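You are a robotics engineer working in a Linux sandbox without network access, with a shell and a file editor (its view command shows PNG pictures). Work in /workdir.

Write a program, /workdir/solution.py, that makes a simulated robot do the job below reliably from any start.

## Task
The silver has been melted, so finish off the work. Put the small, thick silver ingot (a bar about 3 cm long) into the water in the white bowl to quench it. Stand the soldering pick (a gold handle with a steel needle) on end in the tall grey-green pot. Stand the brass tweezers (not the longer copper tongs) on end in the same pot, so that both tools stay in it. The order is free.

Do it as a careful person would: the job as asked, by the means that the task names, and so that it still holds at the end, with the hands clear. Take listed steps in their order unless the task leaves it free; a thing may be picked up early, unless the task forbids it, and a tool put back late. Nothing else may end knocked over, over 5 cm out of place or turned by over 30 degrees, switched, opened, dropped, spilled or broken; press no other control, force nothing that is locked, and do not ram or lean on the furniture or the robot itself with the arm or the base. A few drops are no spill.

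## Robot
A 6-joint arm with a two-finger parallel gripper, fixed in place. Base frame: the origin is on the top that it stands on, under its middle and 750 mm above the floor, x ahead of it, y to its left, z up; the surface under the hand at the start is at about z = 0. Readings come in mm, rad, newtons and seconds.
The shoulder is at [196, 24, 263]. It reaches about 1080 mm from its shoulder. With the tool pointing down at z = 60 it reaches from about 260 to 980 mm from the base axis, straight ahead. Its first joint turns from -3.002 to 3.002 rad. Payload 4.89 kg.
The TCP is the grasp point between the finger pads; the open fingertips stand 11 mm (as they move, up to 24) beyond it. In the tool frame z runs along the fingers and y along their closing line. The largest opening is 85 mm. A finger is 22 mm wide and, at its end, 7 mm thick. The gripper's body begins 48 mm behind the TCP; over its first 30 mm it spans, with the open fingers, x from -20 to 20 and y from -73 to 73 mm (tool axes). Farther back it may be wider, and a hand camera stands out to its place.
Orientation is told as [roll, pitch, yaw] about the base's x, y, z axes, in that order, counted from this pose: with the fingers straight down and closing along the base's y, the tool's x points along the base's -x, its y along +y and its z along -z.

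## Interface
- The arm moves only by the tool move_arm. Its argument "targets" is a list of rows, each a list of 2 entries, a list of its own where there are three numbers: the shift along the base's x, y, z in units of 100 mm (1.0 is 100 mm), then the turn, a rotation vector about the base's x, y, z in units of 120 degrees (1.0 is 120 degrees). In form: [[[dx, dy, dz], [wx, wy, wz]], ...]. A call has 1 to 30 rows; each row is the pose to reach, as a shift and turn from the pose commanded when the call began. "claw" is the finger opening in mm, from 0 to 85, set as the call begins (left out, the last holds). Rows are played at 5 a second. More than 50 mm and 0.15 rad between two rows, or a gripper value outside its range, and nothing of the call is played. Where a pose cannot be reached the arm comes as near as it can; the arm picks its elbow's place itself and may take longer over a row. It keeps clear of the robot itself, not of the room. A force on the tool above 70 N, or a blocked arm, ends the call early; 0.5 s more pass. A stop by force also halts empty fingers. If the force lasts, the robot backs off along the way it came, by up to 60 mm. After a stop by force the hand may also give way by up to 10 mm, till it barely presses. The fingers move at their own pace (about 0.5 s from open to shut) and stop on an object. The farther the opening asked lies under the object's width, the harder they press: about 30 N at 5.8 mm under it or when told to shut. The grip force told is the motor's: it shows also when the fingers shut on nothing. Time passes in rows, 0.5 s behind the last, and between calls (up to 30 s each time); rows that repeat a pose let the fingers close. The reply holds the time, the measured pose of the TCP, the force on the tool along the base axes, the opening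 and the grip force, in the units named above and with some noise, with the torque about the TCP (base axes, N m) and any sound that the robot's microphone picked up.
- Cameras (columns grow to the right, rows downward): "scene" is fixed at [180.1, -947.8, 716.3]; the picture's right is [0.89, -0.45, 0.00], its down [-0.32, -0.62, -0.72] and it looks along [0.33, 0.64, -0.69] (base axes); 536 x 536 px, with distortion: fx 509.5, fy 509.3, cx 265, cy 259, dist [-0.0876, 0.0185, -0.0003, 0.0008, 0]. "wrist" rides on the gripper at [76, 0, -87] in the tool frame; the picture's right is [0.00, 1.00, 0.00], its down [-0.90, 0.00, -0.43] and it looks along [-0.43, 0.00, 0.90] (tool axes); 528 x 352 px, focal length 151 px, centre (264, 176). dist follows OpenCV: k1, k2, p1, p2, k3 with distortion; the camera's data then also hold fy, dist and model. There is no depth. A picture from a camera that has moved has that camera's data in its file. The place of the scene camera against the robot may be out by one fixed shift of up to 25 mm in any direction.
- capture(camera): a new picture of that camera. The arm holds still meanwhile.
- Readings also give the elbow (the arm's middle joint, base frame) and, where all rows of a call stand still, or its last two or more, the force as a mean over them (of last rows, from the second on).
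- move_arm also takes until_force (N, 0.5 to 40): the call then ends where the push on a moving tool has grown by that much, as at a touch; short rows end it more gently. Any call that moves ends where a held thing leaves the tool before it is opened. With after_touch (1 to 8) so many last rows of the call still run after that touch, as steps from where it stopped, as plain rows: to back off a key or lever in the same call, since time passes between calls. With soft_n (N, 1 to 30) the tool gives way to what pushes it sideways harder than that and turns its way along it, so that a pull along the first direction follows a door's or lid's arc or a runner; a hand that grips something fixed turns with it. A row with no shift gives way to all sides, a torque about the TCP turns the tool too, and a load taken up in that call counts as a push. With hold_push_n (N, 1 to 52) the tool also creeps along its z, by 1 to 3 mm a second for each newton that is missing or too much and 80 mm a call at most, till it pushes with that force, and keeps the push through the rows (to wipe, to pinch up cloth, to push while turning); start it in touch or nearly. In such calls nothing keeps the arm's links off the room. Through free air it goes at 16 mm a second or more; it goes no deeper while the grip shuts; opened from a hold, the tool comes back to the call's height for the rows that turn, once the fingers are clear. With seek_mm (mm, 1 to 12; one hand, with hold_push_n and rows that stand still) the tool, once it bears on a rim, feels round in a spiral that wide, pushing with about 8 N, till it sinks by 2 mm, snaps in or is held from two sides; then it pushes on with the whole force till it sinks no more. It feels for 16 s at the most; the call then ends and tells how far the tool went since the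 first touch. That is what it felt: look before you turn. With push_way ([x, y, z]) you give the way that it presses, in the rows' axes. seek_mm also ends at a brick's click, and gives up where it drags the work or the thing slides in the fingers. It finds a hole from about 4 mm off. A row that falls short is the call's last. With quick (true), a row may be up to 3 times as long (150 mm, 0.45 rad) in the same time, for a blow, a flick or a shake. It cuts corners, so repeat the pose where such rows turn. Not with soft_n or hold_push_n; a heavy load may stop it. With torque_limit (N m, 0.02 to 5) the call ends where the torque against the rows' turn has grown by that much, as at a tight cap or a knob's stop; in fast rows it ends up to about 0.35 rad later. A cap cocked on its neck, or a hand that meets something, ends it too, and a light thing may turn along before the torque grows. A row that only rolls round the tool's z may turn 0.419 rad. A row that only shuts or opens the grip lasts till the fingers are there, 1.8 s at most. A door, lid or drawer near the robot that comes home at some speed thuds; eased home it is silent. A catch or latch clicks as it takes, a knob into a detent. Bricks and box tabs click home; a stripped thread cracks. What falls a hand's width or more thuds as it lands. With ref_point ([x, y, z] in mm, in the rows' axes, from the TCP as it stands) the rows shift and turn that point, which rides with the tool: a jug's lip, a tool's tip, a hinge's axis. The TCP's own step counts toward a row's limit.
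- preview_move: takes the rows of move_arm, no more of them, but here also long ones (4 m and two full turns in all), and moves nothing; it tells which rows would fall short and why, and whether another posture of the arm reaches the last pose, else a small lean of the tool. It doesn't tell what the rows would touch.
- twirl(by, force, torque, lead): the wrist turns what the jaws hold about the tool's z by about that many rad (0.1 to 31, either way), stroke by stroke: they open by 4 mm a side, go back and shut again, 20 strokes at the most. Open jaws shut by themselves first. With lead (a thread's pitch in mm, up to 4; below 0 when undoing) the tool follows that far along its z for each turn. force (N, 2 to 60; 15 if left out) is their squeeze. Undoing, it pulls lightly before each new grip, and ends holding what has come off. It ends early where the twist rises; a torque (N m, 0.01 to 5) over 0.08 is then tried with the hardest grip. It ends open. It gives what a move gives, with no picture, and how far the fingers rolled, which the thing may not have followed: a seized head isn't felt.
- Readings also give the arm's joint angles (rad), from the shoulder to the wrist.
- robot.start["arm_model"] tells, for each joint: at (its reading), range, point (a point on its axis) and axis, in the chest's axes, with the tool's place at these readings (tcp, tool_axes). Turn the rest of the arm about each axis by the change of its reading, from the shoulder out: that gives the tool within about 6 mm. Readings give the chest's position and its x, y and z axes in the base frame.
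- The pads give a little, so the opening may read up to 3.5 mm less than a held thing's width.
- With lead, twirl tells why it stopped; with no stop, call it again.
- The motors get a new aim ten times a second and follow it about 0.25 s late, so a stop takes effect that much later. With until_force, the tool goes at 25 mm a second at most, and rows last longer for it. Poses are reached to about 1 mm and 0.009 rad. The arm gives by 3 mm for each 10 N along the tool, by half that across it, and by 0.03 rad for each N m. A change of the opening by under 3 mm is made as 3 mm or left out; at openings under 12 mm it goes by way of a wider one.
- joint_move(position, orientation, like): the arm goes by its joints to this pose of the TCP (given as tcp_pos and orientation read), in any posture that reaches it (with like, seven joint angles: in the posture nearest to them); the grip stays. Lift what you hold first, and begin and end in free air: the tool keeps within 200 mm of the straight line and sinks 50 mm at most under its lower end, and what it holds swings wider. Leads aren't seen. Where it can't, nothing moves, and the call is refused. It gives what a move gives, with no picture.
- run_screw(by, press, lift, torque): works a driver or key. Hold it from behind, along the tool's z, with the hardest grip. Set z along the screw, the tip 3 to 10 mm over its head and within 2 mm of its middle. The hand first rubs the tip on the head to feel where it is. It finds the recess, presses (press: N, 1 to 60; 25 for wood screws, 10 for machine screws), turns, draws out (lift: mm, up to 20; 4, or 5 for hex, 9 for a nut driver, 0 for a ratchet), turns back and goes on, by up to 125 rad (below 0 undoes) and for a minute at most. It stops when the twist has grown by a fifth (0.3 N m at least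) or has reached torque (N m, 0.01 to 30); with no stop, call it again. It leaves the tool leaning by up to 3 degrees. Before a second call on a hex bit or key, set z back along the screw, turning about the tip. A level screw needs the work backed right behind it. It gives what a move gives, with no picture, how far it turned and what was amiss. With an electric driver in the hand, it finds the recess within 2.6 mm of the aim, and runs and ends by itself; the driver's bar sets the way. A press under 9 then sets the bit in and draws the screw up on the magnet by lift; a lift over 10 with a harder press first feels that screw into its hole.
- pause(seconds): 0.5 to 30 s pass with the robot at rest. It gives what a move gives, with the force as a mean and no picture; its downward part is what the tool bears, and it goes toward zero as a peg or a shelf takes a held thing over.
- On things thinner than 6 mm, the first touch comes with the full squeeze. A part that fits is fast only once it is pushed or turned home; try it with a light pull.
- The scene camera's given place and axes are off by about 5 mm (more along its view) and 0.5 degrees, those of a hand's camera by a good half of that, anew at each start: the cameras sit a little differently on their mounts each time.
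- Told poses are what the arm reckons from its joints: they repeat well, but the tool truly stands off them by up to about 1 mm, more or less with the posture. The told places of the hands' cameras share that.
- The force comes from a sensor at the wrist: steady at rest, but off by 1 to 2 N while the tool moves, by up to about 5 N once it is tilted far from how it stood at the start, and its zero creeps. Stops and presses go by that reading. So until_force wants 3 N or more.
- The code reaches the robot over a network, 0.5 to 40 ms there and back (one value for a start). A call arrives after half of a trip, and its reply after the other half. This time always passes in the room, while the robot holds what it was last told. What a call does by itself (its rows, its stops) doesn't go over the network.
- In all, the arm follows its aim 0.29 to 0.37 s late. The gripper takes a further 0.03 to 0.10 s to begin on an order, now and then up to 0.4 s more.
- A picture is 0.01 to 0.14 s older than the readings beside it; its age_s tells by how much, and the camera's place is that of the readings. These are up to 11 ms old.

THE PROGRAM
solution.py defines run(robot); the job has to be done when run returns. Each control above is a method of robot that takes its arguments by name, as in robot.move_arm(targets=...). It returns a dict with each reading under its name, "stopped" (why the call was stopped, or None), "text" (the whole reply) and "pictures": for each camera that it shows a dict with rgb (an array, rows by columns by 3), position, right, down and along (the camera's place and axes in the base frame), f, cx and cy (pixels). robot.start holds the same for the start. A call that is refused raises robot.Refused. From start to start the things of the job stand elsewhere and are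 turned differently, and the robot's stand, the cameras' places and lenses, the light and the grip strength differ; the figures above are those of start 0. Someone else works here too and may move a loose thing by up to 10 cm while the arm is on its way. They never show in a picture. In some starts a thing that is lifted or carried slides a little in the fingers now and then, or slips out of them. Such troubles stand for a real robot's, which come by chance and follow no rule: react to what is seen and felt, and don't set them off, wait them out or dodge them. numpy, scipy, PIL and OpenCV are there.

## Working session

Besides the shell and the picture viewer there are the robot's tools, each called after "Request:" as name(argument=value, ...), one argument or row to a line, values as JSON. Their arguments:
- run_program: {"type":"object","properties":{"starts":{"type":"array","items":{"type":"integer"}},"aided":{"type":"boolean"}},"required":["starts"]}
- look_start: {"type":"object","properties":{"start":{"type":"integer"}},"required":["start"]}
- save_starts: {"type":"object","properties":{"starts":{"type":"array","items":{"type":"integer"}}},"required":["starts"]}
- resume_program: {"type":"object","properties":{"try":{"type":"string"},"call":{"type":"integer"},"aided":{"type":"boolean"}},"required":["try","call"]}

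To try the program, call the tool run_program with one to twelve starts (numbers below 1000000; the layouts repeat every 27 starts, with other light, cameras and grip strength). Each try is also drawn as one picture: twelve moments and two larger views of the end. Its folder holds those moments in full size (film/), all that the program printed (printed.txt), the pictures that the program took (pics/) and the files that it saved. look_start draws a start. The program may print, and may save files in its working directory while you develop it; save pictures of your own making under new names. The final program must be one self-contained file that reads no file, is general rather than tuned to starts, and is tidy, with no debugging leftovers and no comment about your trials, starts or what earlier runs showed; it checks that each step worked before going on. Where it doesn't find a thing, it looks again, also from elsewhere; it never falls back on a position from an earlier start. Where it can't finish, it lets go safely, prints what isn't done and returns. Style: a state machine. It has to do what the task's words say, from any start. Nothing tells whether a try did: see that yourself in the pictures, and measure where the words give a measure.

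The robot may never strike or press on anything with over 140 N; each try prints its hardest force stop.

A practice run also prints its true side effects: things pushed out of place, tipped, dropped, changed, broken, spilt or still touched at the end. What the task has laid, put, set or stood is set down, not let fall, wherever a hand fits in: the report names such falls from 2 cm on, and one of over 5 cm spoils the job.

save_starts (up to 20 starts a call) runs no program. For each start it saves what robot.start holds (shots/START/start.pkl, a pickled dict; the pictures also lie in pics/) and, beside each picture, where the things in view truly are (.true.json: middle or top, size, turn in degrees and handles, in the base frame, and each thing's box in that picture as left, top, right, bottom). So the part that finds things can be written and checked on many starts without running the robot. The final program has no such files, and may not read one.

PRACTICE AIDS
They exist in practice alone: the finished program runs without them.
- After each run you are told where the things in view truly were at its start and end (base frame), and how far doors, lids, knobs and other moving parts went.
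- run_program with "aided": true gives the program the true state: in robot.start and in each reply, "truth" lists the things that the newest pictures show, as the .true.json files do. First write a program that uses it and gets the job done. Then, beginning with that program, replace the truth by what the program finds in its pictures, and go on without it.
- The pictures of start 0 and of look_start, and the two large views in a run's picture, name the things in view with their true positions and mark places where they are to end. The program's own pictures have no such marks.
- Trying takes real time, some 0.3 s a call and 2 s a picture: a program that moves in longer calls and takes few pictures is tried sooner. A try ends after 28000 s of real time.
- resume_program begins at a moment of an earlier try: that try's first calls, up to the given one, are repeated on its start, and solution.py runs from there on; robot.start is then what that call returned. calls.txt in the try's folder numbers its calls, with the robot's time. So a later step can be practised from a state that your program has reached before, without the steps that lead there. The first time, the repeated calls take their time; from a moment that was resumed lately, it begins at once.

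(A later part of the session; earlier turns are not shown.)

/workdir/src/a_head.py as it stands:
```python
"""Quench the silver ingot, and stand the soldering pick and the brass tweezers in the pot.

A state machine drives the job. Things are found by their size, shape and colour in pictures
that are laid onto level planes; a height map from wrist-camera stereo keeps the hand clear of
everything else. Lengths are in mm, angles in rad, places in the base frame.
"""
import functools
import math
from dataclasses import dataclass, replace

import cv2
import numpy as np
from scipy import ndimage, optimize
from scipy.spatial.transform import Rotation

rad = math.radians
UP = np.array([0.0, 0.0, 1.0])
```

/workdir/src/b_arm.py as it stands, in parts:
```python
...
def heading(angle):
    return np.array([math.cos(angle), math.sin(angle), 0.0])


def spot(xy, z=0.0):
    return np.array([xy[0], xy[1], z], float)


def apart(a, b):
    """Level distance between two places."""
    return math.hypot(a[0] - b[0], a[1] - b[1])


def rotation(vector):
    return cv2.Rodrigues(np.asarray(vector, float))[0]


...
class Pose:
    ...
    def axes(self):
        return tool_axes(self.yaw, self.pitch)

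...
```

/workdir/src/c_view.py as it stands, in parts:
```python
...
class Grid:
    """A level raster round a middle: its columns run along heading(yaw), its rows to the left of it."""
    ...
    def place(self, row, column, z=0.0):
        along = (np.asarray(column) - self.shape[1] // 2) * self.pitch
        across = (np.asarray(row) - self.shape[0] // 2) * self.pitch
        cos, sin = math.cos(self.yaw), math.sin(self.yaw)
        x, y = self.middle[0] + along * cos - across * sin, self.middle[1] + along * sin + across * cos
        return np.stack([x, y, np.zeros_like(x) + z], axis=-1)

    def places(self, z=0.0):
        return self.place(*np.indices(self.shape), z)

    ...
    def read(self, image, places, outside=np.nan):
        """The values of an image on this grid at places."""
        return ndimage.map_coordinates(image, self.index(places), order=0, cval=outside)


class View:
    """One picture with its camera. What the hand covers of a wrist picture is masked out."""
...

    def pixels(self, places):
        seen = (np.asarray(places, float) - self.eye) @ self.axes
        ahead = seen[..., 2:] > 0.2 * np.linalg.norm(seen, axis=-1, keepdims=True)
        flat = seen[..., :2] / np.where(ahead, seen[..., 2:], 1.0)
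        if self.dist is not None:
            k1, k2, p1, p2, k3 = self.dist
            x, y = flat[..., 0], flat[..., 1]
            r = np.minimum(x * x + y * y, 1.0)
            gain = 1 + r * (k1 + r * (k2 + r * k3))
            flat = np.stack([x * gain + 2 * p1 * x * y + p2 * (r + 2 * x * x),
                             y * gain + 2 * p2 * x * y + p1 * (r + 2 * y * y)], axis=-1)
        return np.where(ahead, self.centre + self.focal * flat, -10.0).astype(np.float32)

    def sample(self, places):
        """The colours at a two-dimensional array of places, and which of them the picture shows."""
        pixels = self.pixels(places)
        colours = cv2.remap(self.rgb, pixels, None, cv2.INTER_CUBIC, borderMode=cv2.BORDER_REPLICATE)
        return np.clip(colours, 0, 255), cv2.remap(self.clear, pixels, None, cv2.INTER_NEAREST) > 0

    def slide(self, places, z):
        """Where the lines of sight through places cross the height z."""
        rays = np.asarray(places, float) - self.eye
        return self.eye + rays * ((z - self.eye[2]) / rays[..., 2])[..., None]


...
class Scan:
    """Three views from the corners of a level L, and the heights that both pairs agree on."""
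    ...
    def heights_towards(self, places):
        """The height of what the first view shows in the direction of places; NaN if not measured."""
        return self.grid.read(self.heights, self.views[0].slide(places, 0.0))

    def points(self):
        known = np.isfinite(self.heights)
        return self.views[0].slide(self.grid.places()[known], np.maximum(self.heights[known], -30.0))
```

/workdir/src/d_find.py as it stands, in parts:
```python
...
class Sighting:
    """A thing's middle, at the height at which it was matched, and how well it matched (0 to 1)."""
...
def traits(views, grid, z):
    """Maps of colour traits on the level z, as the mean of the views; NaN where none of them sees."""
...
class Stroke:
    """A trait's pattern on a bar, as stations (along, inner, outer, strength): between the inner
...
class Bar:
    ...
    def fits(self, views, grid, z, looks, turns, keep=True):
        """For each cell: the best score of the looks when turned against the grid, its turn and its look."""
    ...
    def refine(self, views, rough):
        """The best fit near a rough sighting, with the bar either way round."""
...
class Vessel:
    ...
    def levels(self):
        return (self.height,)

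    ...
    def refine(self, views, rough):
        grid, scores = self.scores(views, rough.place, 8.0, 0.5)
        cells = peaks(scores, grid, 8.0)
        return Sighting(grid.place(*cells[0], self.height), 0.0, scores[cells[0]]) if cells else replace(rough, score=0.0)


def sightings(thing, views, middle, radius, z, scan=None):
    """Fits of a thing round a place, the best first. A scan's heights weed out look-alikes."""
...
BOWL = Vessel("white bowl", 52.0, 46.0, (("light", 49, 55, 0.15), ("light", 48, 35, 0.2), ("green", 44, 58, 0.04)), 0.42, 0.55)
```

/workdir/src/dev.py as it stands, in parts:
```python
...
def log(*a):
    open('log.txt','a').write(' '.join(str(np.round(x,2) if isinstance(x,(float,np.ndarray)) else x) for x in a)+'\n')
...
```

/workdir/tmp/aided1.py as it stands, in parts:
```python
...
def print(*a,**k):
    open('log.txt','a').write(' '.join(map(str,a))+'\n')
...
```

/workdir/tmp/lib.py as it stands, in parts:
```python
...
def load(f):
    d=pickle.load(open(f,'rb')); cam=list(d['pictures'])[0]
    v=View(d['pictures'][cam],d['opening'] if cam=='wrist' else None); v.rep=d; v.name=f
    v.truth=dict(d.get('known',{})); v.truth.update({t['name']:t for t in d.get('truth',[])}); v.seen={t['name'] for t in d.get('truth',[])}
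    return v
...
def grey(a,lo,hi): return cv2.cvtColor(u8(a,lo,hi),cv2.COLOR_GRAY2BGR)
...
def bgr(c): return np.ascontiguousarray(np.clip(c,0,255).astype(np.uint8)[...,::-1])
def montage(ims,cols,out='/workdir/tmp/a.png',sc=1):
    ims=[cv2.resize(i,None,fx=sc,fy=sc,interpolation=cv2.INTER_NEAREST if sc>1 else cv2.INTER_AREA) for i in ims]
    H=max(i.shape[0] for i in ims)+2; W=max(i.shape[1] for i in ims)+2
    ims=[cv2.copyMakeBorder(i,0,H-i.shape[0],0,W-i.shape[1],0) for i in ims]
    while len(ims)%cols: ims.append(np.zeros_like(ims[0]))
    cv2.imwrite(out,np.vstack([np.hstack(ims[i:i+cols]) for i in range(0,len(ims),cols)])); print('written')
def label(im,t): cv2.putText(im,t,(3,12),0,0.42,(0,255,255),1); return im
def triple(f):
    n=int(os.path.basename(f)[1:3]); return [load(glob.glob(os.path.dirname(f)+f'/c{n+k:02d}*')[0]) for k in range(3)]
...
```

```bash
cd /workdir; python3 - <<'E'
exec(open('tmp/lib.py').read())
fs=sorted(glob.glob('runs/005_start5/c*.pkl'))
ims=[label(bgr(load(f).rgb),os.path.basename(f)) for f in fs if any(k in f for k in ('ilift','iover','ifloor','bowl','_up','_over','mouth','floor','away','_top','_side'))][:12]
montage(ims,3)
E
```

```text
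written
```

View /workdir/tmp/a.png

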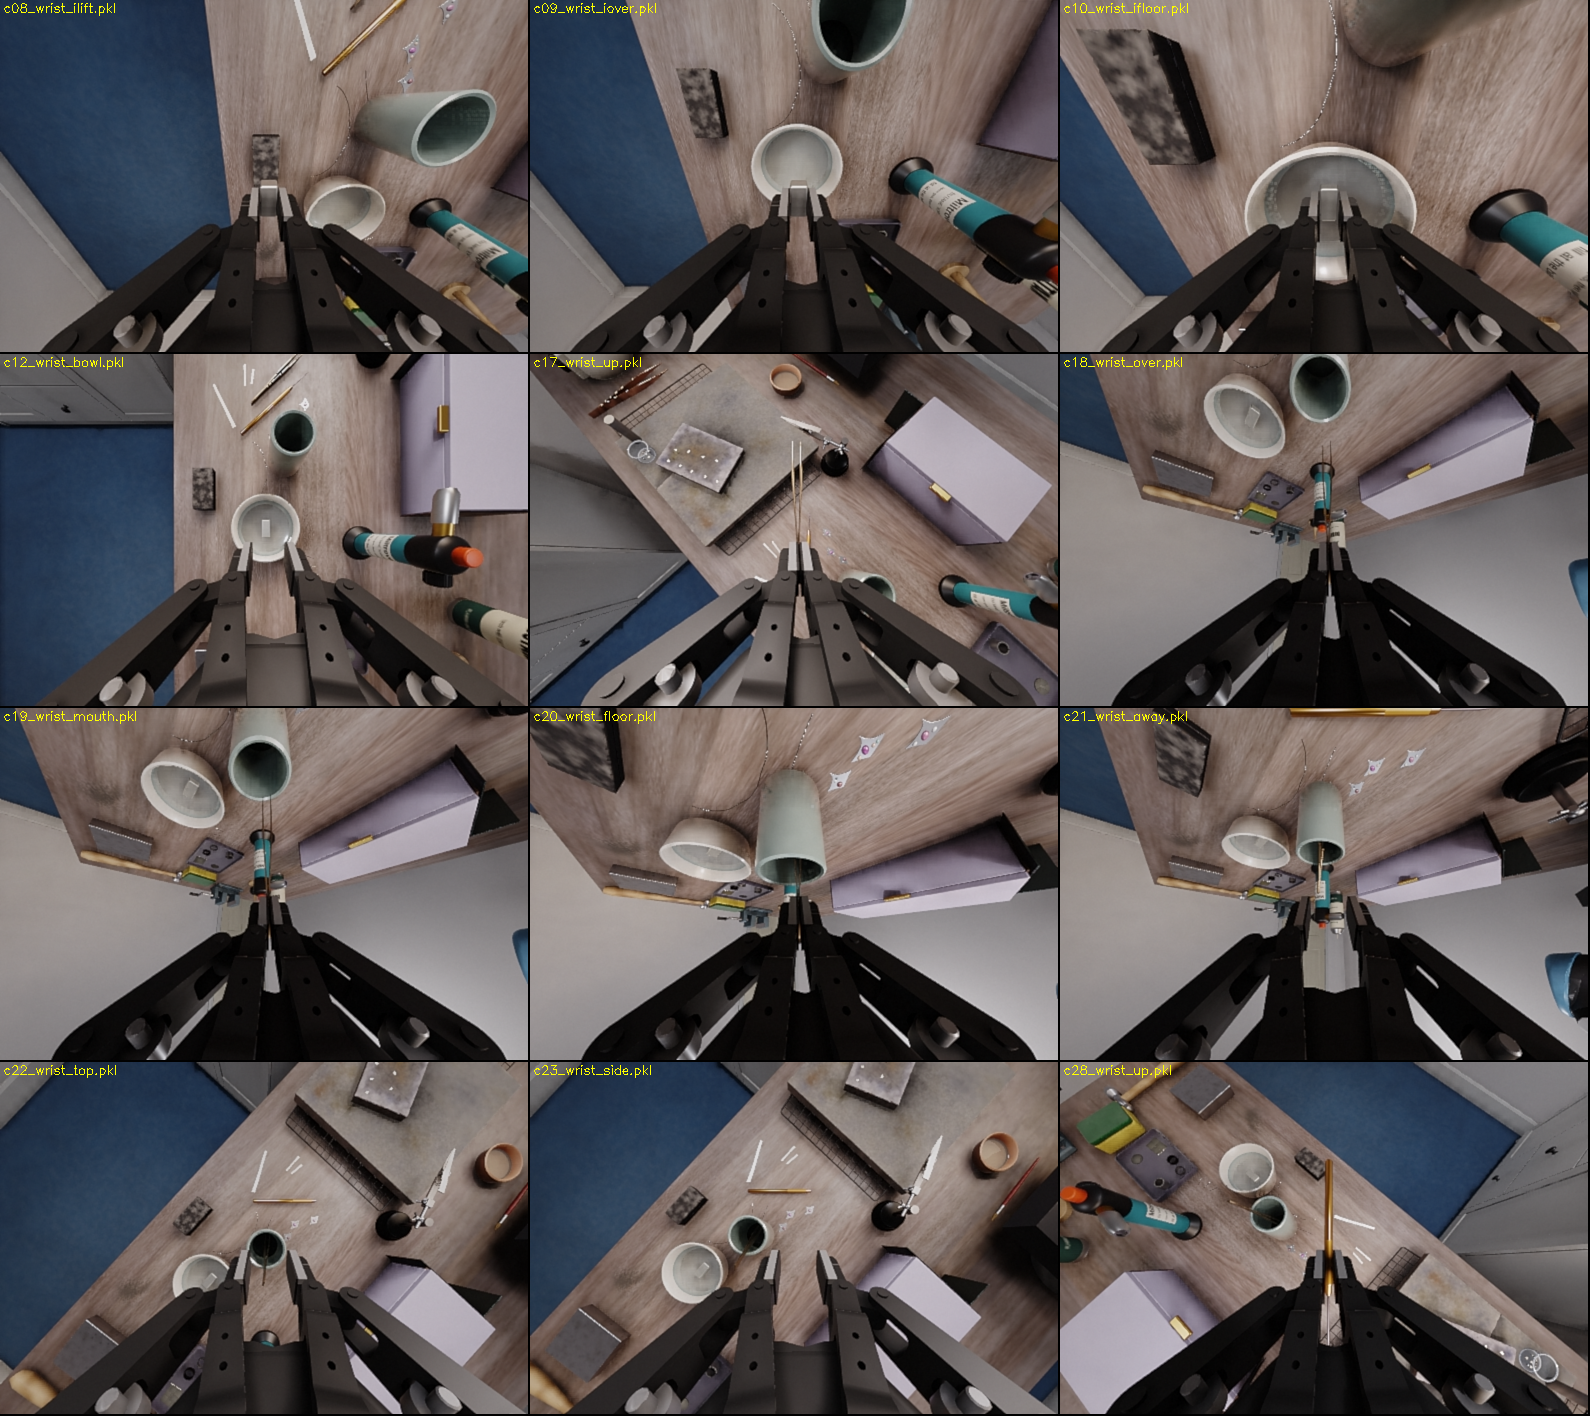

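```bash
cd /workdir; python3 - <<'E'
exec(open('tmp/lib.py').read())
ims=[]
for d in sorted(glob.glob('runs/00[56]*'))[:12]:
    for f in sorted(glob.glob(d+'/c*_wrist_bowl.pkl')+glob.glob(d+'/c*_wrist_top.pkl')+glob.glob(d+'/c*_wrist_side.pkl')):
        v=load(f); b='bowl' in f
        c=np.array(v.truth['quench bowl' if b else 'brush pot']['centre'])
        g=Grid(c,0,130,130,0.85); col,seen=v.sample(g.places(17 if b else 85))
        ims.append(label(bgr(col),d[9:]+f[-8:-4]))
montage(ims,10)
E
```

```text
written
```

View /workdir/tmp/a.png

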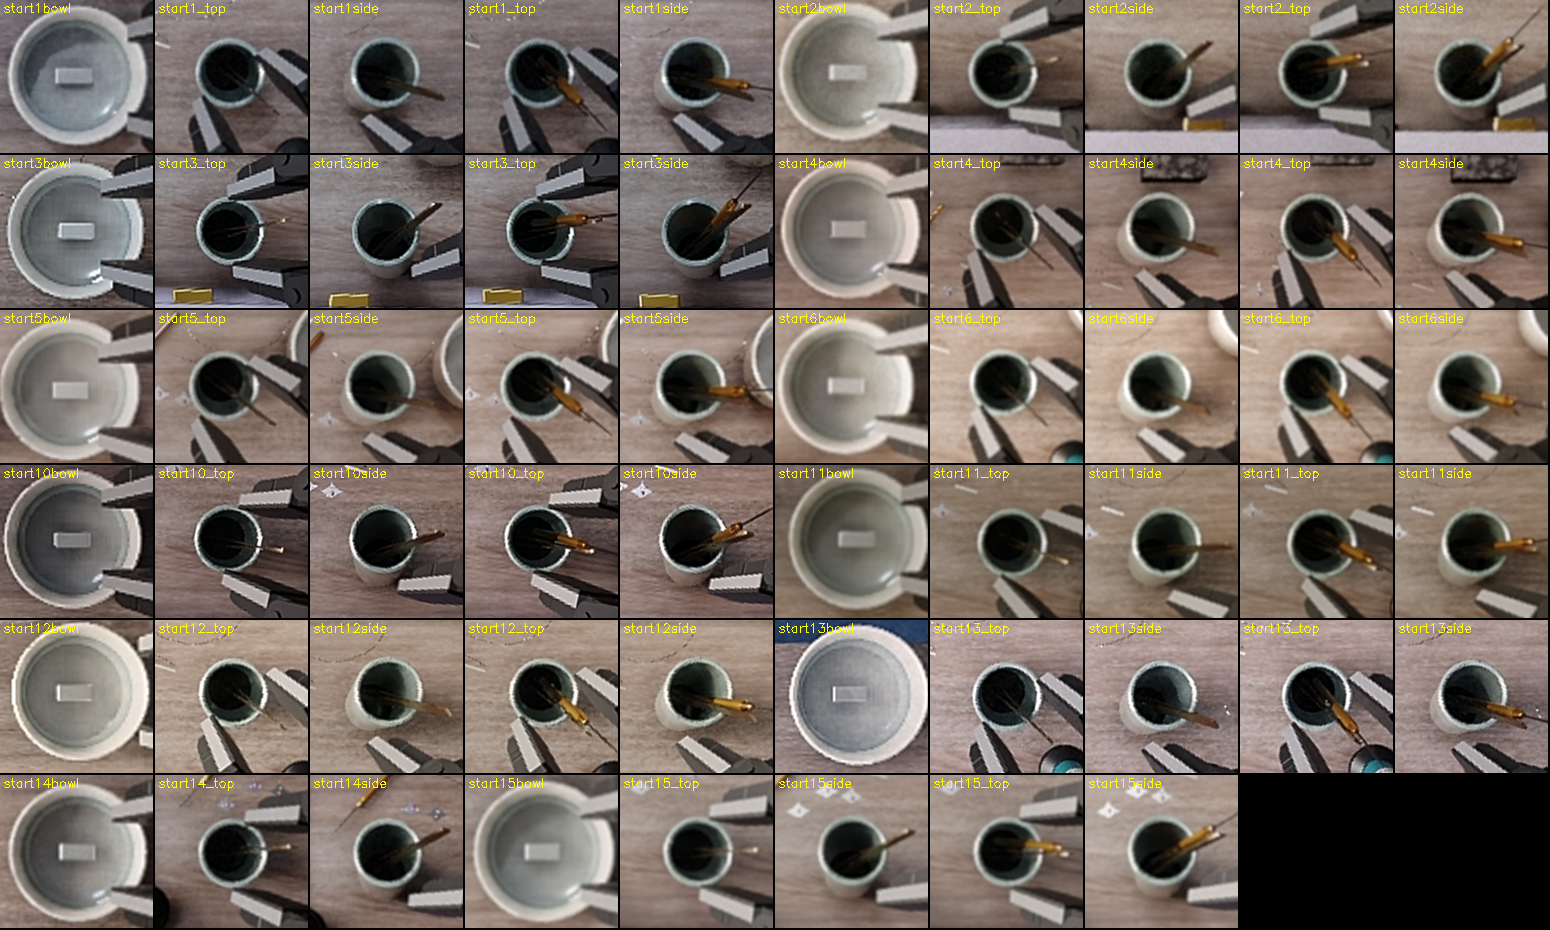

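```bash
cd /workdir; export OMP_NUM_THREADS=1 OPENBLAS_NUM_THREADS=1; cat > tmp/t11.py <<'E'
exec(open('/workdir/tmp/lib.py').read())
import json
from multiprocessing import Pool
cv2.setNumThreads(1)
def one(k):
    s=pickle.load(open(f'shots/{k}/start.pkl','rb')); v=View(s['pictures']['scene'])
    T={}
    for c in ('scene','wrist'):
        d=json.load(open(f'shots/{k}/pics/000_{c}.true.json')); d=d if isinstance(d,list) else d.get('things',d)
        for t in d: T[t['name']]=t
    aim=v.slide(v.eye+v.axes[:,2],0.0); t0=time.time()
    mid=np.mean([T[n]['centre'] for n in ('silver ingot','quench bowl','soldering pick','brush pot','brass tweezers') if n in T],0)
    out=f'{k} aim off {apart(aim,mid):.0f}'
    for M,n in ((POT,'brush pot'),(BOWL,'quench bowl'),(PICK,'soldering pick')):
        C=sightings(M,[v],aim,500,M.levels[0])
        out+=f' | '+(f'{C[0].score:.2f} {apart(C[0].place,T[n]["centre"]) if n in T else -1:.0f}' if C else '-')
    return out+f' t{time.time()-t0:.0f}'
with Pool(2) as p: print('\n'.join(p.map(one,range(40))))
E
python3 tmp/t11.py
```

```text
0 aim off 250 | 0.64 10 | 0.65 7 | 0.77 8 t6
1 aim off 137 | 0.78 6 | 0.56 9 | 0.85 7 t6
2 aim off 215 | 0.73 16 | 0.51 14 | 0.86 13 t6
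3 aim off 263 | 0.71 23 | 0.63 14 | 0.78 13 t6
4 aim off 238 | 0.71 15 | 0.59 11 | 0.79 10 t6
5 aim off 188 | 0.70 18 | 0.63 16 | 0.83 15 t6
6 aim off 166 | 0.73 9 | 0.59 8 | 0.87 8 t6
7 aim off 312 | 0.74 25 | 0.54 16 | 0.64 680 t6
8 aim off 219 | 0.73 35 | 0.49 12 | 0.80 20 t6
9 aim off 268 | 0.70 32 | 0.61 20 | 0.79 23 t6
10 aim off 340 | 0.71 40 | 0.60 26 | 0.63 28 t7
11 aim off 307 | 0.73 31 | 0.58 19 | 0.59 34 t6
12 aim off 147 | 0.73 13 | 0.46 10 | 0.88 12 t6
13 aim off 265 | 0.69 251 | 0.50 11 | 0.82 12 t6
14 aim off 277 | 0.74 15 | 0.68 10 | 0.69 10 t6
15 aim off 234 | 0.66 26 | 0.34 302 | 0.86 27 t6
16 aim off 258 | 0.74 17 | 0.66 13 | 0.76 11 t6
17 aim off 224 | 0.65 8 | 0.53 10 | 0.89 10 t7
18 aim off 190 | 0.72 9 | 0.61 8 | 0.86 8 t7
19 aim off 243 | 0.78 11 | 0.72 5 | 0.80 7 t6
20 aim off 319 | 0.63 15 | 0.56 9 | 0.66 11 t6
21 aim off 173 | 0.73 14 | 0.68 12 | 0.84 15 t5
22 aim off 252 | 0.74 16 | 0.70 11 | 0.56 13 t5
23 aim off 263 | 0.75 7 | 0.65 4 | 0.77 6 t5
24 aim off 220 | 0.73 21 | 0.37 19 | 0.86 21 t6
25 aim off 284 | 0.69 19 | 0.64 13 | 0.70 11 t6
26 aim off 307 | 0.72 5 | 0.65 1 | 0.61 648 t6
27 aim off 126 | 0.77 10 | 0.60 10 | 0.85 11 t6
28 aim off 163 | 0.76 9 | 0.38 9 | 0.87 7 t6
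29 aim off 268 | 0.74 14 | 0.57 16 | 0.87 18 t6
30 aim off 260 | 0.72 9 | 0.39 823 | 0.84 3 t6
31 aim off 246 | 0.75 14 | 0.69 8 | 0.69 12 t6
32 aim off 261 | 0.75 7 | 0.75 7 | 0.76 10 t6
33 aim off 344 | 0.77 13 | 0.63 8 | 0.79 8 t5
34 aim off 194 | 0.76 27 | 0.65 24 | 0.87 28 t4
35 aim off 199 | 0.70 26 | 0.57 17 | 0.78 19 t5
36 aim off 394 | 0.72 29 | 0.30 32 | 0.88 27 t5
37 aim off 236 | 0.73 9 | 0.56 13 | 0.85 12 t5
38 aim off 267 | 0.71 24 | 0.63 22 | 0.68 17 t6
39 aim off 197 | 0.70 14 | 0.63 10 | 0.86 10 t5
```

```bash
cd /workdir; python3 - <<'E'
s=open('src/c_view.py').read()
s=s.replace('''    def pixels(self, places):
        seen =''','''    def remounted(self, error):
        """This view with the camera shifted and turned by error (six numbers, in its own axes)."""
        view = copy.copy(self)
        view.eye, view.axes = self.eye + self.axes @ error[:3], self.axes @ rotation(error[3:])
        return view

    def pixels(self, places):
        seen =''')
s+='''

def table_matches(first, second):
    """Pairs of places at which two scans show the same mark on the table."""
    grid = Grid((first.views[0].eye + second.views[0].eye) / 2, 0.0, 700.0, 700.0, 1.5)
    places, usable, images = grid.places(), True, []
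    for scan in (first, second):
        light = traits(scan.views[:1], grid, 0.0)["light"]
        flat = np.isfinite(light) & ~(np.abs(scan.heights_towards(places)) > 15)
        usable = usable & ndimage.binary_erosion(flat, iterations=12)
        light = cv2.GaussianBlur(np.nan_to_num(light, nan=4.5).astype(np.float32), None, 1.0)
        images.append(np.tanh(12 * (light - cv2.GaussianBlur(light, None, 4.0))))
    usable[:28], usable[-28:], usable[:, :28], usable[:, -28:] = False, False, False, False
    corners = cv2.goodFeaturesToTrack(images[0], 250, 0.005, 10, mask=usable.astype(np.uint8), blockSize=9)
    pairs = []
    for column, row in [] if corners is None else corners[:, 0].astype(int):
        patch = images[0][row - 10:row + 11, column - 10:column + 11]
        match = cv2.matchTemplate(images[1][row - 28:row + 29, column - 28:column + 29], patch, cv2.TM_CCOEFF_NORMED)
        if match.max() > 0.7:
            match = cv2.resize(match, None, fx=5, fy=5, interpolation=cv2.INTER_CUBIC)
            shift = (np.array(np.unravel_index(match.argmax(), match.shape)) - 92) / 5
            pairs.append((grid.place(row, column), grid.place(row + shift[0], column + shift[1])))
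    return np.array(pairs).reshape(-1, 2, 3)


def mounting_error(links):
    """The wrist camera's shift and turn on its mount that best reconcile (view, view, matches) links."""
    spread = np.array([3.0, 3.0, 5.0, 0.006, 0.006, 0.006])

    def on_table(view, places, error):
        true = view.remounted(error)
        return true.slide(true.eye + (places - view.eye) @ view.axes @ true.axes.T, 0.0)[:, :2]

    def misfit(scaled):
        gaps = [on_table(first, pairs[:, 0], scaled * spread) - on_table(second, pairs[:, 1], scaled * spread)
                for first, second, pairs in links]
        return np.r_[np.concatenate(gaps).ravel(), scaled]

    scaled = np.zeros(6)
    for tolerance in (5.0, 1.0):
        scaled = optimize.least_squares(misfit, scaled, loss="cauchy", f_scale=tolerance).x
    return scaled * spread
'''
open('src/c_view.py','w').write(s)
s=open('src/a_head.py').read().replace('import functools','import copy\nimport functools'); open('src/a_head.py','w').write(s)
E
cat > tmp/t12.py <<'E'
exec(open('/workdir/tmp/lib.py').read())
from multiprocessing import Pool
cv2.setNumThreads(1)
def errs(d,e):
    out=[]
    E=[]
    for f in sorted(glob.glob(d+'/c*pre_pick.pkl')):
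        v=load(f).remounted(e); T=v.truth['soldering pick']; c=np.array(T['centre'])
        if 'soldering pick' not in v.seen: continue
        s=PICK.refine([v],Sighting(spot(c,4),rad(T['yaw']),0)); E.append((s.place-c)@v.axes[:,0])
    out.append('pick '+' '.join(f'{x:.1f}' for x in E)); E=[]; Z=[]
    for f in sorted(glob.glob(d+'/c*_s[ipt]0.pkl')):
        vs=[v.remounted(e) for v in triple(f)]; v=vs[0]
        c=np.array(v.truth['brush pot']['centre'])
        if apart(c,v.eye)<200:
            s=POT.refine(vs,Sighting(spot(c,85),0,0)); 
            if s.score>.6: E.append(apart(s.place,c))
        if '_si0' in f:
            sc=Scan(vs); c=np.array(v.truth['silver ingot']['centre'])
            C=sightings(INGOT,vs,c,40,22.,sc); P=sc.points(); P=P[(abs(P[:,2])<12)&(np.hypot(*(P-v.eye).T[:2])<200)]
            if C: Z.append(f'{apart(C[0].place,c):.1f}/{C[0].place[2]-c[2]-6:.1f}/{np.median(P[:,2]):.1f}')
    return ' '.join(out)+' pot '+' '.join(f'{x:.1f}' for x in E)+' ing '+' '.join(Z)
def one(d):
    fs=sorted(glob.glob(d+'/c*_high0.pkl'))[:2]+sorted(glob.glob(d+'/c*_s[it]0.pkl'))[:2]
    S=[scan(f) for f in fs]; t0=time.time()
    L={(i,j):(S[i].views[0],S[j].views[0],table_matches(S[i],S[j])) for i in range(4) for j in range(i+1,4)}
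    e1=mounting_error([L[0,1]]); e2=mounting_error([L[0,3]]); e=mounting_error(list(L.values()))
    sh=lambda e:str(np.r_[e[:3],np.degrees(e[3:])].round(2).tolist())
    return f'{d} n {[len(l[2]) for l in L.values()]} t{time.time()-t0:.1f}\n  01 {sh(e1)} 03 {sh(e2)} all {sh(e)}\n  raw {errs(d,np.zeros(6))}\n  all {errs(d,e)}'
with Pool(2) as p: print('\n'.join(p.map(one,sorted(glob.glob('runs/008*')))))
E
export OMP_NUM_THREADS=1 OPENBLAS_NUM_THREADS=1; python3 tmp/t12.py
```

```text
runs/008_start21 n [245, 216, 138, 222, 154, 110] t1.2
  01 [-0.9, -107.17, 343.22, 0.0, -0.0, -0.0] 03 [-1.85, 3.43, 2.89, 0.41, 0.15, -0.02] all [2.28, 2.88, 0.82, 0.27, -0.0, -0.43]
  raw pick -2.9 -0.7 -1.6 -1.3 pot 2.9 2.5 ing 2.1/-4.4/0.4 2.5/0.0/0.0
  all pick -0.0 2.1 0.6 0.9 pot 1.5 0.5 ing 0.9/-3.1/0.4 0.5/0.0/0.0
runs/008_start22 n [226, 196, 203, 185, 216, 169] t1.2
  01 [-0.76, -107.46, 342.56, -0.01, 0.0, 0.0] 03 [2.15, -1.34, 3.24, 0.21, -0.01, 0.0] all [1.65, -1.44, 3.74, 0.16, 0.02, 0.2]
  raw pick -2.1 -1.2 -0.7 -2.7 pot 2.1 4.3 1.0 4.3 2.2 ing 1.8/0.9/1.5 4.3/-0.7/3.1
  all pick -0.0 0.8 1.4 -1.5 pot 1.6 1.1 0.5 1.0 1.6 ing 0.6/-1.5/0.0 2.1/-2.0/0.4
runs/008_start23 n [228, 184, 181, 203, 166, 138] t1.3
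  01 [-0.55, -107.38, 340.57, -0.02, 0.01, 0.0] 03 [-3.26, 2.81, 4.5, 0.27, 0.02, -0.05] all [-2.05, 2.42, 4.03, 0.2, -0.02, -0.28]
  raw pick 2.7 3.5 2.9 pot 5.7 5.4 3.8 3.2 ing 4.4/-0.2/0.8 4.4/0.0/1.9
  all pick 0.0 1.4 0.7 pot 1.8 1.5 1.1 1.8 ing 1.3/-4.5/-0.4 1.3/0.0/0.4
runs/008_start24 n [237, 229, 190, 241, 196, 167] t1.2
  01 [-0.22, -107.66, 344.13, 0.0, -0.0, -0.0] 03 [0.36, 2.06, -0.64, 0.19, 0.02, -0.18] all [0.15, 1.97, 0.67, 0.15, -0.02, 0.03]
  raw pick -0.1 0.7 pot 2.2 1.1 ing 1.9/-2.6/0.0 2.2/-1.9/0.4
  all pick -0.0 0.7 pot 1.0 1.1 ing 1.5/-2.0/0.0 1.6/-1.4/0.4
runs/008_start25 n [241, 213, 211, 219, 211, 181] t1.1
  01 [-0.67, -107.19, 341.93, 0.0, 0.02, 0.0] 03 [2.36, 0.37, 1.92, 0.21, -0.12, -0.03] all [2.37, 0.09, 1.52, 0.16, -0.13, -0.03]
  raw pick -2.1 -0.5 -1.1 -2.1 pot 0.5 ing 2.1/-0.7/0.4 2.5/0.0/0.4
  all pick -0.0 1.5 1.1 -0.0 pot 1.1 ing 0.9/-3.1/0.0 1.7/0.0/0.0
runs/008_start26 n [239, 219, 196, 227, 191, 139] t1.3
  01 [-0.08, -107.12, 342.35, 0.0, 0.01, 0.0] 03 [-1.5, -0.02, 4.14, 0.01, 0.23, -0.08] all [1.52, -1.52, 4.04, -0.08, 0.22, -0.17]
  raw pick -2.8 -0.7 -1.4 -2.0 pot 3.5 3.2 3.2 ing 1.5/-0.5/1.9 3.0/0.0/2.3
  all pick -0.0 1.4 0.7 0.7 pot 1.5 2.5 2.0 ing 1.0/-2.5/0.0 0.3/0.0/0.0
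runs/008_start27 n [186, 181, 164, 164, 160, 116] t1.2
  01 [0.46, -108.08, 343.65, 0.0, -0.0, -0.0] 03 [-8.04, -3.32, 3.2, 0.23, -0.06, -0.0] all [-2.04, -0.9, -0.95, -0.02, -0.28, -0.13]
  raw pick 2.8 4.3 4.1 2.7 pot 5.5 4.7 5.8 4.0 ing 3.3/-4.1/0.4 4.6/0.0/0.0
  all pick -0.1 1.5 1.4 -0.7 pot 2.0 2.5 2.5 0.7 ing 1.0/-1.5/0.4 1.1/0.0/0.0
runs/008_start28 n [239, 148, 219, 165, 224, 111] t1.1
  01 [-0.03, -108.13, 343.77, 0.0, -0.0, -0.0] 03 [4.49, 3.26, -3.5, -0.07, 0.08, -0.06] all [3.66, 2.47, -1.65, -0.18, 0.16, 0.03]
  raw pick -4.2 -3.5 -5.0 -2.6 pot 6.0 7.5 3.8 6.0 4.7 ing 4.6/-4.3/0.0 4.9/2.4/-0.8
  all pick 0.0 0.7 -0.7 1.4 pot 0.7 1.4 0.7 1.4 0.0 ing 1.0/0.2/0.8 0.1/3.7/0.0
runs/008_start29 n [247, 213, 220, 202, 227, 149] t1.2
  01 [-0.01, -106.87, 341.79, -0.02, 0.03, 0.01] 03 [1.07, 3.38, -2.62, -0.1, 0.06, -0.08] all [0.9, 3.64, -3.83, -0.11, 0.12, -0.24]
  raw pick -1.0 -0.7 -0.4 -0.8 pot 7.8 7.6 3.5 ing 2.9/-7.9/-5.7
  all pick -0.0 0.7 0.8 0.0 pot 1.5 1.4 1.0 ing 0.4/-0.6/0.0 1.3/-1.0/0.0
runs/008_start30 n [237, 220, 219, 218, 216, 213] t1.1
  01 [0.07, -107.56, 342.17, -0.02, -0.04, -0.01] 03 [1.04, -1.1, -1.39, 0.17, 0.04, -0.02] all [1.09, -1.07, -0.43, 0.2, 0.04, -0.01]
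  raw pick -0.7 -1.1 pot 2.8 4.7 1.6 ing 1.5/-2.7/0.0 3.0/0.0/0.0
  all pick 0.7 0.5 pot 2.1 2.5 0.7 ing 0.6/-2.8/0.0 0.9/0.0/0.4
```

```bash
cd /workdir; grep -h "tweezers\|pick\|ingot" runs/008_*/log.txt runs/007_*/log.txt | tr '\n' ';' | cut -c1-1200; echo; grep -h "STOP\|stopped" runs/006_start7/log.txt | head -3 | cut -c1-300
cat > tmp/t13.py <<'E'
exec(open('/workdir/tmp/lib.py').read())
def leaning(views, pot, reach, sc):
    ring=lambda r,n: r*np.array([heading(2*math.pi*i/n) for i in range(n)])
    feet=spot(pot,4)+np.vstack([ring(0,1),ring(8,8),ring(15,14),ring(21,20)]); rims=spot(pot,85)+np.vstack([ring(21,48)])
    feet,rims=np.repeat(feet,len(rims),0),np.tile(rims,(len(feet),1))
    ways=(rims-feet)/np.linalg.norm(rims-feet,axis=1,keepdims=True)
    P=feet[:,None]+ways[:,None]*np.linspace(reach-60,reach,16)[:,None]
    tot=0;cnt=0
    for v in views:
        side=np.cross(ways[:,None],P-v.eye); side*=8/np.linalg.norm(side,axis=-1,keepdims=True)
        G=[];S=(P[...,2]>85)|(np.linalg.norm((v.slide(P,85.)-pot)[...,:2],axis=-1)<24)
        for k in (0,1,-1):
            c,s=v.sample(P+k*side); r,g,b=np.moveaxis(np.log(c+10),-1,0); G.append((r+g)/2-b+0.5*(r-g)); S=S&s
        ridge=G[0]-(G[1]+G[2])/2-0.3*np.abs(G[1]-G[2])
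        tot=tot+(np.clip(ridge,-sc,sc)*S).sum(1); cnt=cnt+S.sum(1)
    score=tot/np.maximum(cnt,0.6*16*len(views)); i=score.argmax()
    return score[i],feet[i],ways[i]
for d in sorted(glob.glob('runs/00[56]*')):
    out=d[9:]
    for k,f in enumerate(sorted(glob.glob(d+'/c*_wrist_top.pkl'))):
        n=int(os.path.basename(f)[1:3]); vs=[load(f),load(glob.glob(d+f'/c{n+1:02d}*')[0])]
        c=np.array(vs[0].truth['brush pot']['centre']); ps=[POT.refine([v],Sighting(spot(c,85),0,0)).place for v in vs]
        for v,p in zip(vs,ps): v.eye=v.eye+spot(c-p)
        for nm,reach,sc in (('brass tweezers',128,.25),('soldering pick',116,.9)):
            s,foot,way=leaning(vs,spot(c,85),reach,sc); T=vs[0].truth[nm]
            out+=f' | {nm[-4:]} {s:.2f}'
            if T['tilt']>40: 
                o=np.array(T['centre'])-foot; out+=f' e{np.linalg.norm(o-way*(o@way)):.0f} t{math.degrees(math.asin(way[2]))-T["tilt"]:.0f}'
        out+='  ||'
    print(out)
o=[]
for f in sorted(glob.glob('runs/00[78]*/c*_sp0.pkl')):
    vs=triple(f); c=np.array(vs[0].truth['brush pot']['centre'])
    if apart(c,vs[0].eye)<130:
        p=POT.refine(vs,Sighting(spot(c,85),0,0)).place; o.append((round(leaning(vs,p,128,.25)[0],2),round(leaning(vs,p,116,.9)[0],2)))
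print(np.array(o).T)
E
python3 tmp/t13.py
```

```text
silver ingot 13.9;soldering pick 7.8;brass tweezers 2.5;silver ingot 13.9;soldering pick 7.7;brass tweezers 2.4;silver ingot 13.9;soldering pick 7.7;brass tweezers 2.4;silver ingot 14.0;soldering pick 7.6;brass tweezers 2.4;silver ingot 13.9;soldering pick 7.6;brass tweezers 2.3;silver ingot 13.9;soldering pick 7.6;brass tweezers 0.0;silver ingot 13.9;soldering pick 7.7;brass tweezers 2.4;silver ingot 14.0;soldering pick 7.4;brass tweezers 2.3;silver ingot 14.1;soldering pick 7.8;brass tweezers 2.2;silver ingot 14.1;soldering pick 7.6;brass tweezers 2.3;silver ingot 13.9;[ 357.24 -568.42] {'name': 'silver ingot', 'centre': [364.0, -562.0, 6.0], 'size': [30.0, 14.0, 12.0], 'yaw': -132.0, 'tilt': 0, 'foot_top_z': [0.0, 12.0]};soldering pick 7.7;[ 295.86 -582.77] {'name': 'soldering pick', 'centre': [291.0, -563.0, 4.0], 'size': [166.0, 8.0, 8.0], 'yaw': 124.0, 'tilt': 67, 'foot_top_z': [-1.0, 9.0]};brass tweezers 2.4;[ 478.26 -497.  ] {'name': 'brass tweezers', 'centre': [232.0, -507.0, 5.0], 'size': [134.0, 6.0, 10.0], 'yaw': 132.0, 'tilt': 90, 'foot_top_z': [0.0, 11.0]};silver ingot 14.0;[ 422.83 -542.81] {'name': 'silver ingot', 'centre': [437.0, -550.0, 7.0], 'size': [30.0, 14.0,

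EXTRA 1.3 ['mean force: [0.02, 0.02, -0.05]'] None ['stopped', 'text', 't', 'tcp_pos', 'orientation', 'ft_force', 'mean force', 'moment', 'opening', 'gripper_force', 'joint angles', 'elbow', "joints allow a turn about the tool's z of", 'chest position', 'chest axes', 'truth', 'pictures']
EXTRA 17.3 ['mean force: [0.02, 0.1, 0.69]'] None ['stopped', 'text', 't', 'tcp_pos', 'orientation', 'ft_force', 'mean force', 'moment', 'opening', 'gripper_force', 'joint angles', 'elbow', "joints allow a turn about the tool's z of", 'chest position', 'chest axes', 'truth', 'pictures']
STOP 
start1 | zers 0.17 e2 t1 | pick 0.19  || | zers 0.25 e13 t13 | pick 0.78 e0 t6  ||
start2 | zers 0.20 e11 t8 | pick 0.23  || | zers 0.25 e14 t13 | pick 0.82 e1 t4  ||
start3 | zers 0.20 e6 t-0 | pick 0.27  || | zers 0.25 e14 t16 | pick 0.77 e2 t6  ||
start4 | zers 0.19 e5 t4 | pick 0.33  || | zers 0.25 e12 t9 | pick 0.73 e0 t7  ||
start5 | zers 0.19 e6 t5 | pick 0.22  || | zers 0.25 e11 t11 | pick 0.79 e1 t3  ||
start6 | zers 0.19 e3 t1 | pick 0.24  || | zers 0.25 e11 t17 | pick 0.77 e1 t3  ||
start10 | zers 0.23 e5 t-0 | pick 0.34  || | zers 0.25 e15 t15 | pick 0.80 e1 t-2  ||
start11 | zers 0.23 e4 t1 | pick 0.33  || | zers 0.24 e10 t3 | pick 0.71 e1 t4  ||
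start12 | zers 0.24 e2 t1 | pick 0.36  || | zers 0.25 e9 t10 | pick 0.74 e1 t5  ||
start13 | zers 0.22 e6 t7 | pick 0.32  || | zers 0.25 e14 t19 | pick 0.81 e3 t9  ||
start14 | zers 0.18 e5 t4 | pick 0.23  ||
start15 | zers 0.19 e4 t4 | pick 0.28  || | zers 0.25 e13 t11 | pick 0.82 e1 t5  ||
start16 | zers 0.24 e5 t4 | pick 0.33  || | zers 0.25 e11 t9 | pick 0.78 e1 t5  ||
start7 | zers 0.20 e6 t9 | pick 0.26  || | zers 0.25 e12 t10 | pick 0.81 e1 t6  ||
start8 | zers 0.21 e4 t1 | pick 0.29  || | zers 0.25 e13 t12 | pick 0.79 e1 t5  ||
start9 | zers 0.21 e3 t0 | pick 0.28  || | zers 0.25 e10 t8 | pick 0.78 e1 t-0  ||
[[ 0.01  0.02  0.07  0.05  0.02  0.04  0.02  0.   -0.    0.01  0.   -0.
   0.02  0.04]
 [ 0.02  0.02  0.09  0.06  0.03  0.04  0.01  0.01 -0.    0.01  0.01 -0.
   0.03  0.05]]
```

```bash
cd /workdir; cat > tmp/t14.py <<'E'
exec(open('/workdir/tmp/lib.py').read())
for st,mg in ((0.12,6),(0.18,6),(0.12,4)):
    L=(Stroke("light",1.0,mg,((-15,-1,7,st),(15,-1,7,st))),)
    def sunk(vs,p):
        g=Grid(p,0.,120.,120.,0.7)
        sc=INGOT.fits(vs,g,16.,(L,),np.arange(0,math.pi,rad(7.5)))[0]
        return sc[np.linalg.norm(g.places()[...,:2]-p[:2],axis=-1)<24].max()
    o=[]
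    for f in sorted(glob.glob('runs/00[56]*/c*_bowl.pkl')):
        v=load(f); c=np.array(v.truth['quench bowl']['centre']); p=BOWL.refine([v],Sighting(spot(c,46),0,0)).place; o.append(sunk([v],p))
    print(np.round(o,2)); o=[]
    for f in sorted(glob.glob('runs/00[78]*/c*_s[pi]0.pkl')):
        vs=triple(f); c=np.array(vs[0].truth['quench bowl']['centre'])
        if apart(c,vs[0].eye)<110 and apart(c,vs[0].truth['silver ingot']['centre'])>50:
            p=BOWL.refine(vs,Sighting(spot(c,46),0,0)).place; o.append((sunk(vs,p),sunk(vs[:1],p)))
    print(np.round(o,2).T)
E
python3 tmp/t14.py
```

```text
[0.65 0.78 0.65 0.78 0.79 0.74 0.67 0.72 0.75 0.65 0.73 0.77 0.69 0.73
 0.65 0.79]
[[0.63 0.61 0.58 0.58 0.67 0.61 0.55 0.61 0.51 0.56 0.63 0.52 0.55 0.6
  0.61 0.57]
 [0.6  0.56 0.58 0.57 0.62 0.62 0.51 0.62 0.55 0.53 0.65 0.57 0.56 0.58
  0.64 0.57]]
[0.68 0.83 0.71 0.85 0.85 0.78 0.7  0.79 0.78 0.65 0.79 0.84 0.74 0.77
 0.66 0.83]
[[0.52 0.6  0.61 0.57 0.63 0.58 0.55 0.63 0.52 0.53 0.61 0.54 0.57 0.57
  0.61 0.57]
 [0.52 0.54 0.61 0.6  0.64 0.6  0.54 0.64 0.56 0.53 0.66 0.58 0.58 0.58
  0.64 0.59]]
[0.7  0.78 0.72 0.79 0.79 0.74 0.72 0.74 0.76 0.69 0.73 0.78 0.71 0.74
 0.68 0.8 ]
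[[0.58 0.6  0.58 0.6  0.67 0.6  0.57 0.63 0.54 0.56 0.65 0.54 0.55 0.61
  0.6  0.58]
 [0.55 0.53 0.6  0.59 0.64 0.61 0.53 0.63 0.56 0.54 0.67 0.61 0.58 0.59
  0.65 0.58]]
```

```bash
cd /workdir; cat > tmp/t14.py <<'E'
exec(open('/workdir/tmp/lib.py').read())
ims=[]
def pic(vs,p):
    g=Grid(p,0.,90.,90.,0.7); t=traits(vs,g,16.)['light']; return grey(np.nan_to_num(t-np.nanmedian(t)),-.4,.4)
for f in sorted(glob.glob('runs/00[56]*/c*_bowl.pkl')):
    v=load(f); c=np.array(v.truth['quench bowl']['centre']); p=BOWL.refine([v],Sighting(spot(c,46),0,0)).place; ims.append(pic([v],p))
for f in sorted(glob.glob('runs/00[78]*/c*_s[pi]0.pkl')):
    vs=triple(f); c=np.array(vs[0].truth['quench bowl']['centre'])
    if apart(c,vs[0].eye)<110 and apart(c,vs[0].truth['silver ingot']['centre'])>50:
        p=BOWL.refine(vs,Sighting(spot(c,46),0,0)).place; ims.append(pic(vs,p))
montage(ims,8)
E
python3 tmp/t14.py
```

```text
written
```

View /workdir/tmp/a.png

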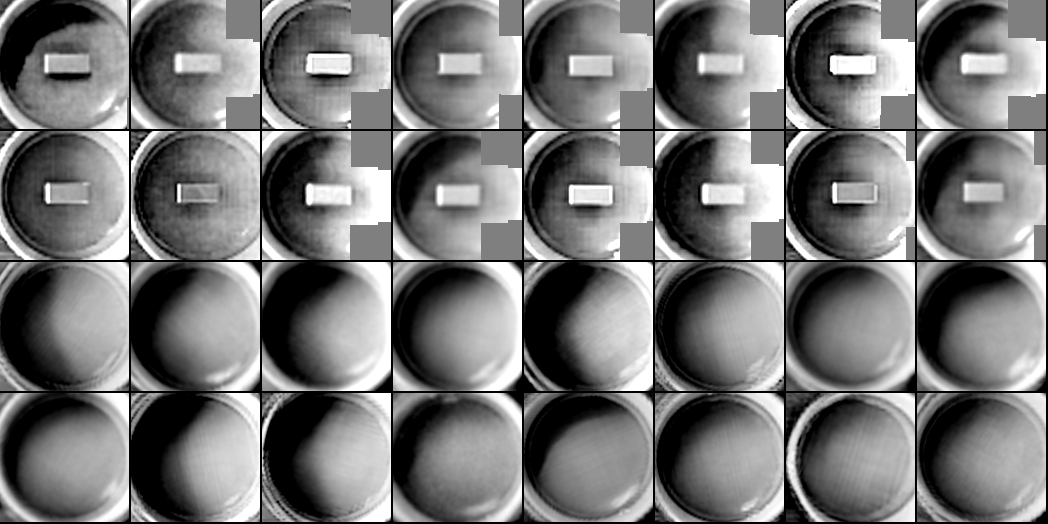

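```bash
cd /workdir; cat >> src/d_find.py <<'E'


def lies_in_water(views, bowl):
    """Whether the ingot's two long edges show on the bowl's smooth floor."""
    best = 0.0
    for turn in range(0, 180, 10):
        grid = Grid(bowl.place, rad(turn), 100.0, 100.0, 1.0)
        light = cv2.blur(traits(views, grid, 16.0)["light"].astype(np.float32), (1, 2))
        light = ndimage.correlate1d(light, np.full(23, 1 / 23), axis=1)
        at = {offset: np.roll(light, offset, axis=0) for offset in (-13, -9, -5, 5, 9, 13)}
        edges = np.minimum(*(at[5 * s] - at[9 * s] - np.maximum(at[9 * s] - at[13 * s], 0) for s in (-1, 1)))
        near = np.linalg.norm(grid.places()[..., :2] - bowl.place[:2], axis=-1) < 22
        best = max(best, np.nan_to_num(edges[near]).max())
    return best
E
cat > tmp/t14.py <<'E'
exec(open('/workdir/tmp/lib.py').read())
o=[]
for f in sorted(glob.glob('runs/00[56]*/c*_bowl.pkl')):
    v=load(f); c=np.array(v.truth['quench bowl']['centre']); p=BOWL.refine([v],Sighting(spot(c,46),0,0)); o.append(lies_in_water([v],p))
print(np.round(o,3)); o=[]
for f in sorted(glob.glob('runs/00[78]*/c*_s[pi]0.pkl')):
    vs=triple(f); c=np.array(vs[0].truth['quench bowl']['centre'])
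    if apart(c,vs[0].eye)<110 and apart(c,vs[0].truth['silver ingot']['centre'])>50:
        p=BOWL.refine(vs,Sighting(spot(c,46),0,0)); o.append((lies_in_water(vs,p),lies_in_water(vs[:1],p)))
print(np.round(o,3).T)
E
python3 tmp/t14.py; cat runs/006_start7/calls.txt | cut -c1-250 | sed -n 18,26p; grep -h "left the tool" -r runs/*/log.txt | head -3
```

```text
[0.434 0.364 0.754 0.391 0.379 0.323 0.675 0.434 0.382 0.299 0.475 0.343
 0.652 0.407 0.425 0.316]
[[0.005 0.01  0.004 0.007 0.017 0.007 0.007 0.006 0.01  0.005 0.008 0.008
  0.005 0.007 0.01  0.012]
 [0.009 0.016 0.014 0.015 0.021 0.013 0.015 0.011 0.023 0.015 0.012 0.027
  0.015 0.014 0.019 0.017]]
18 17.3 s capture
19 18.8 s move_arm
20 18.8 s capture
21 20.5 s move_arm
22 20.5 s capture
23 22.2 s move_arm
24 25.1 s move_arm
25 25.1 s capture
26 26.2 s move_arm
stopped in row 3: the held thing left the tool; the commanded pose is now the measured one
short stopped in row 16: the held thing left the tool; the commanded pose is now the measured one
short stopped in row 3: the held thing left the tool; the commanded pose is now the measured one
```

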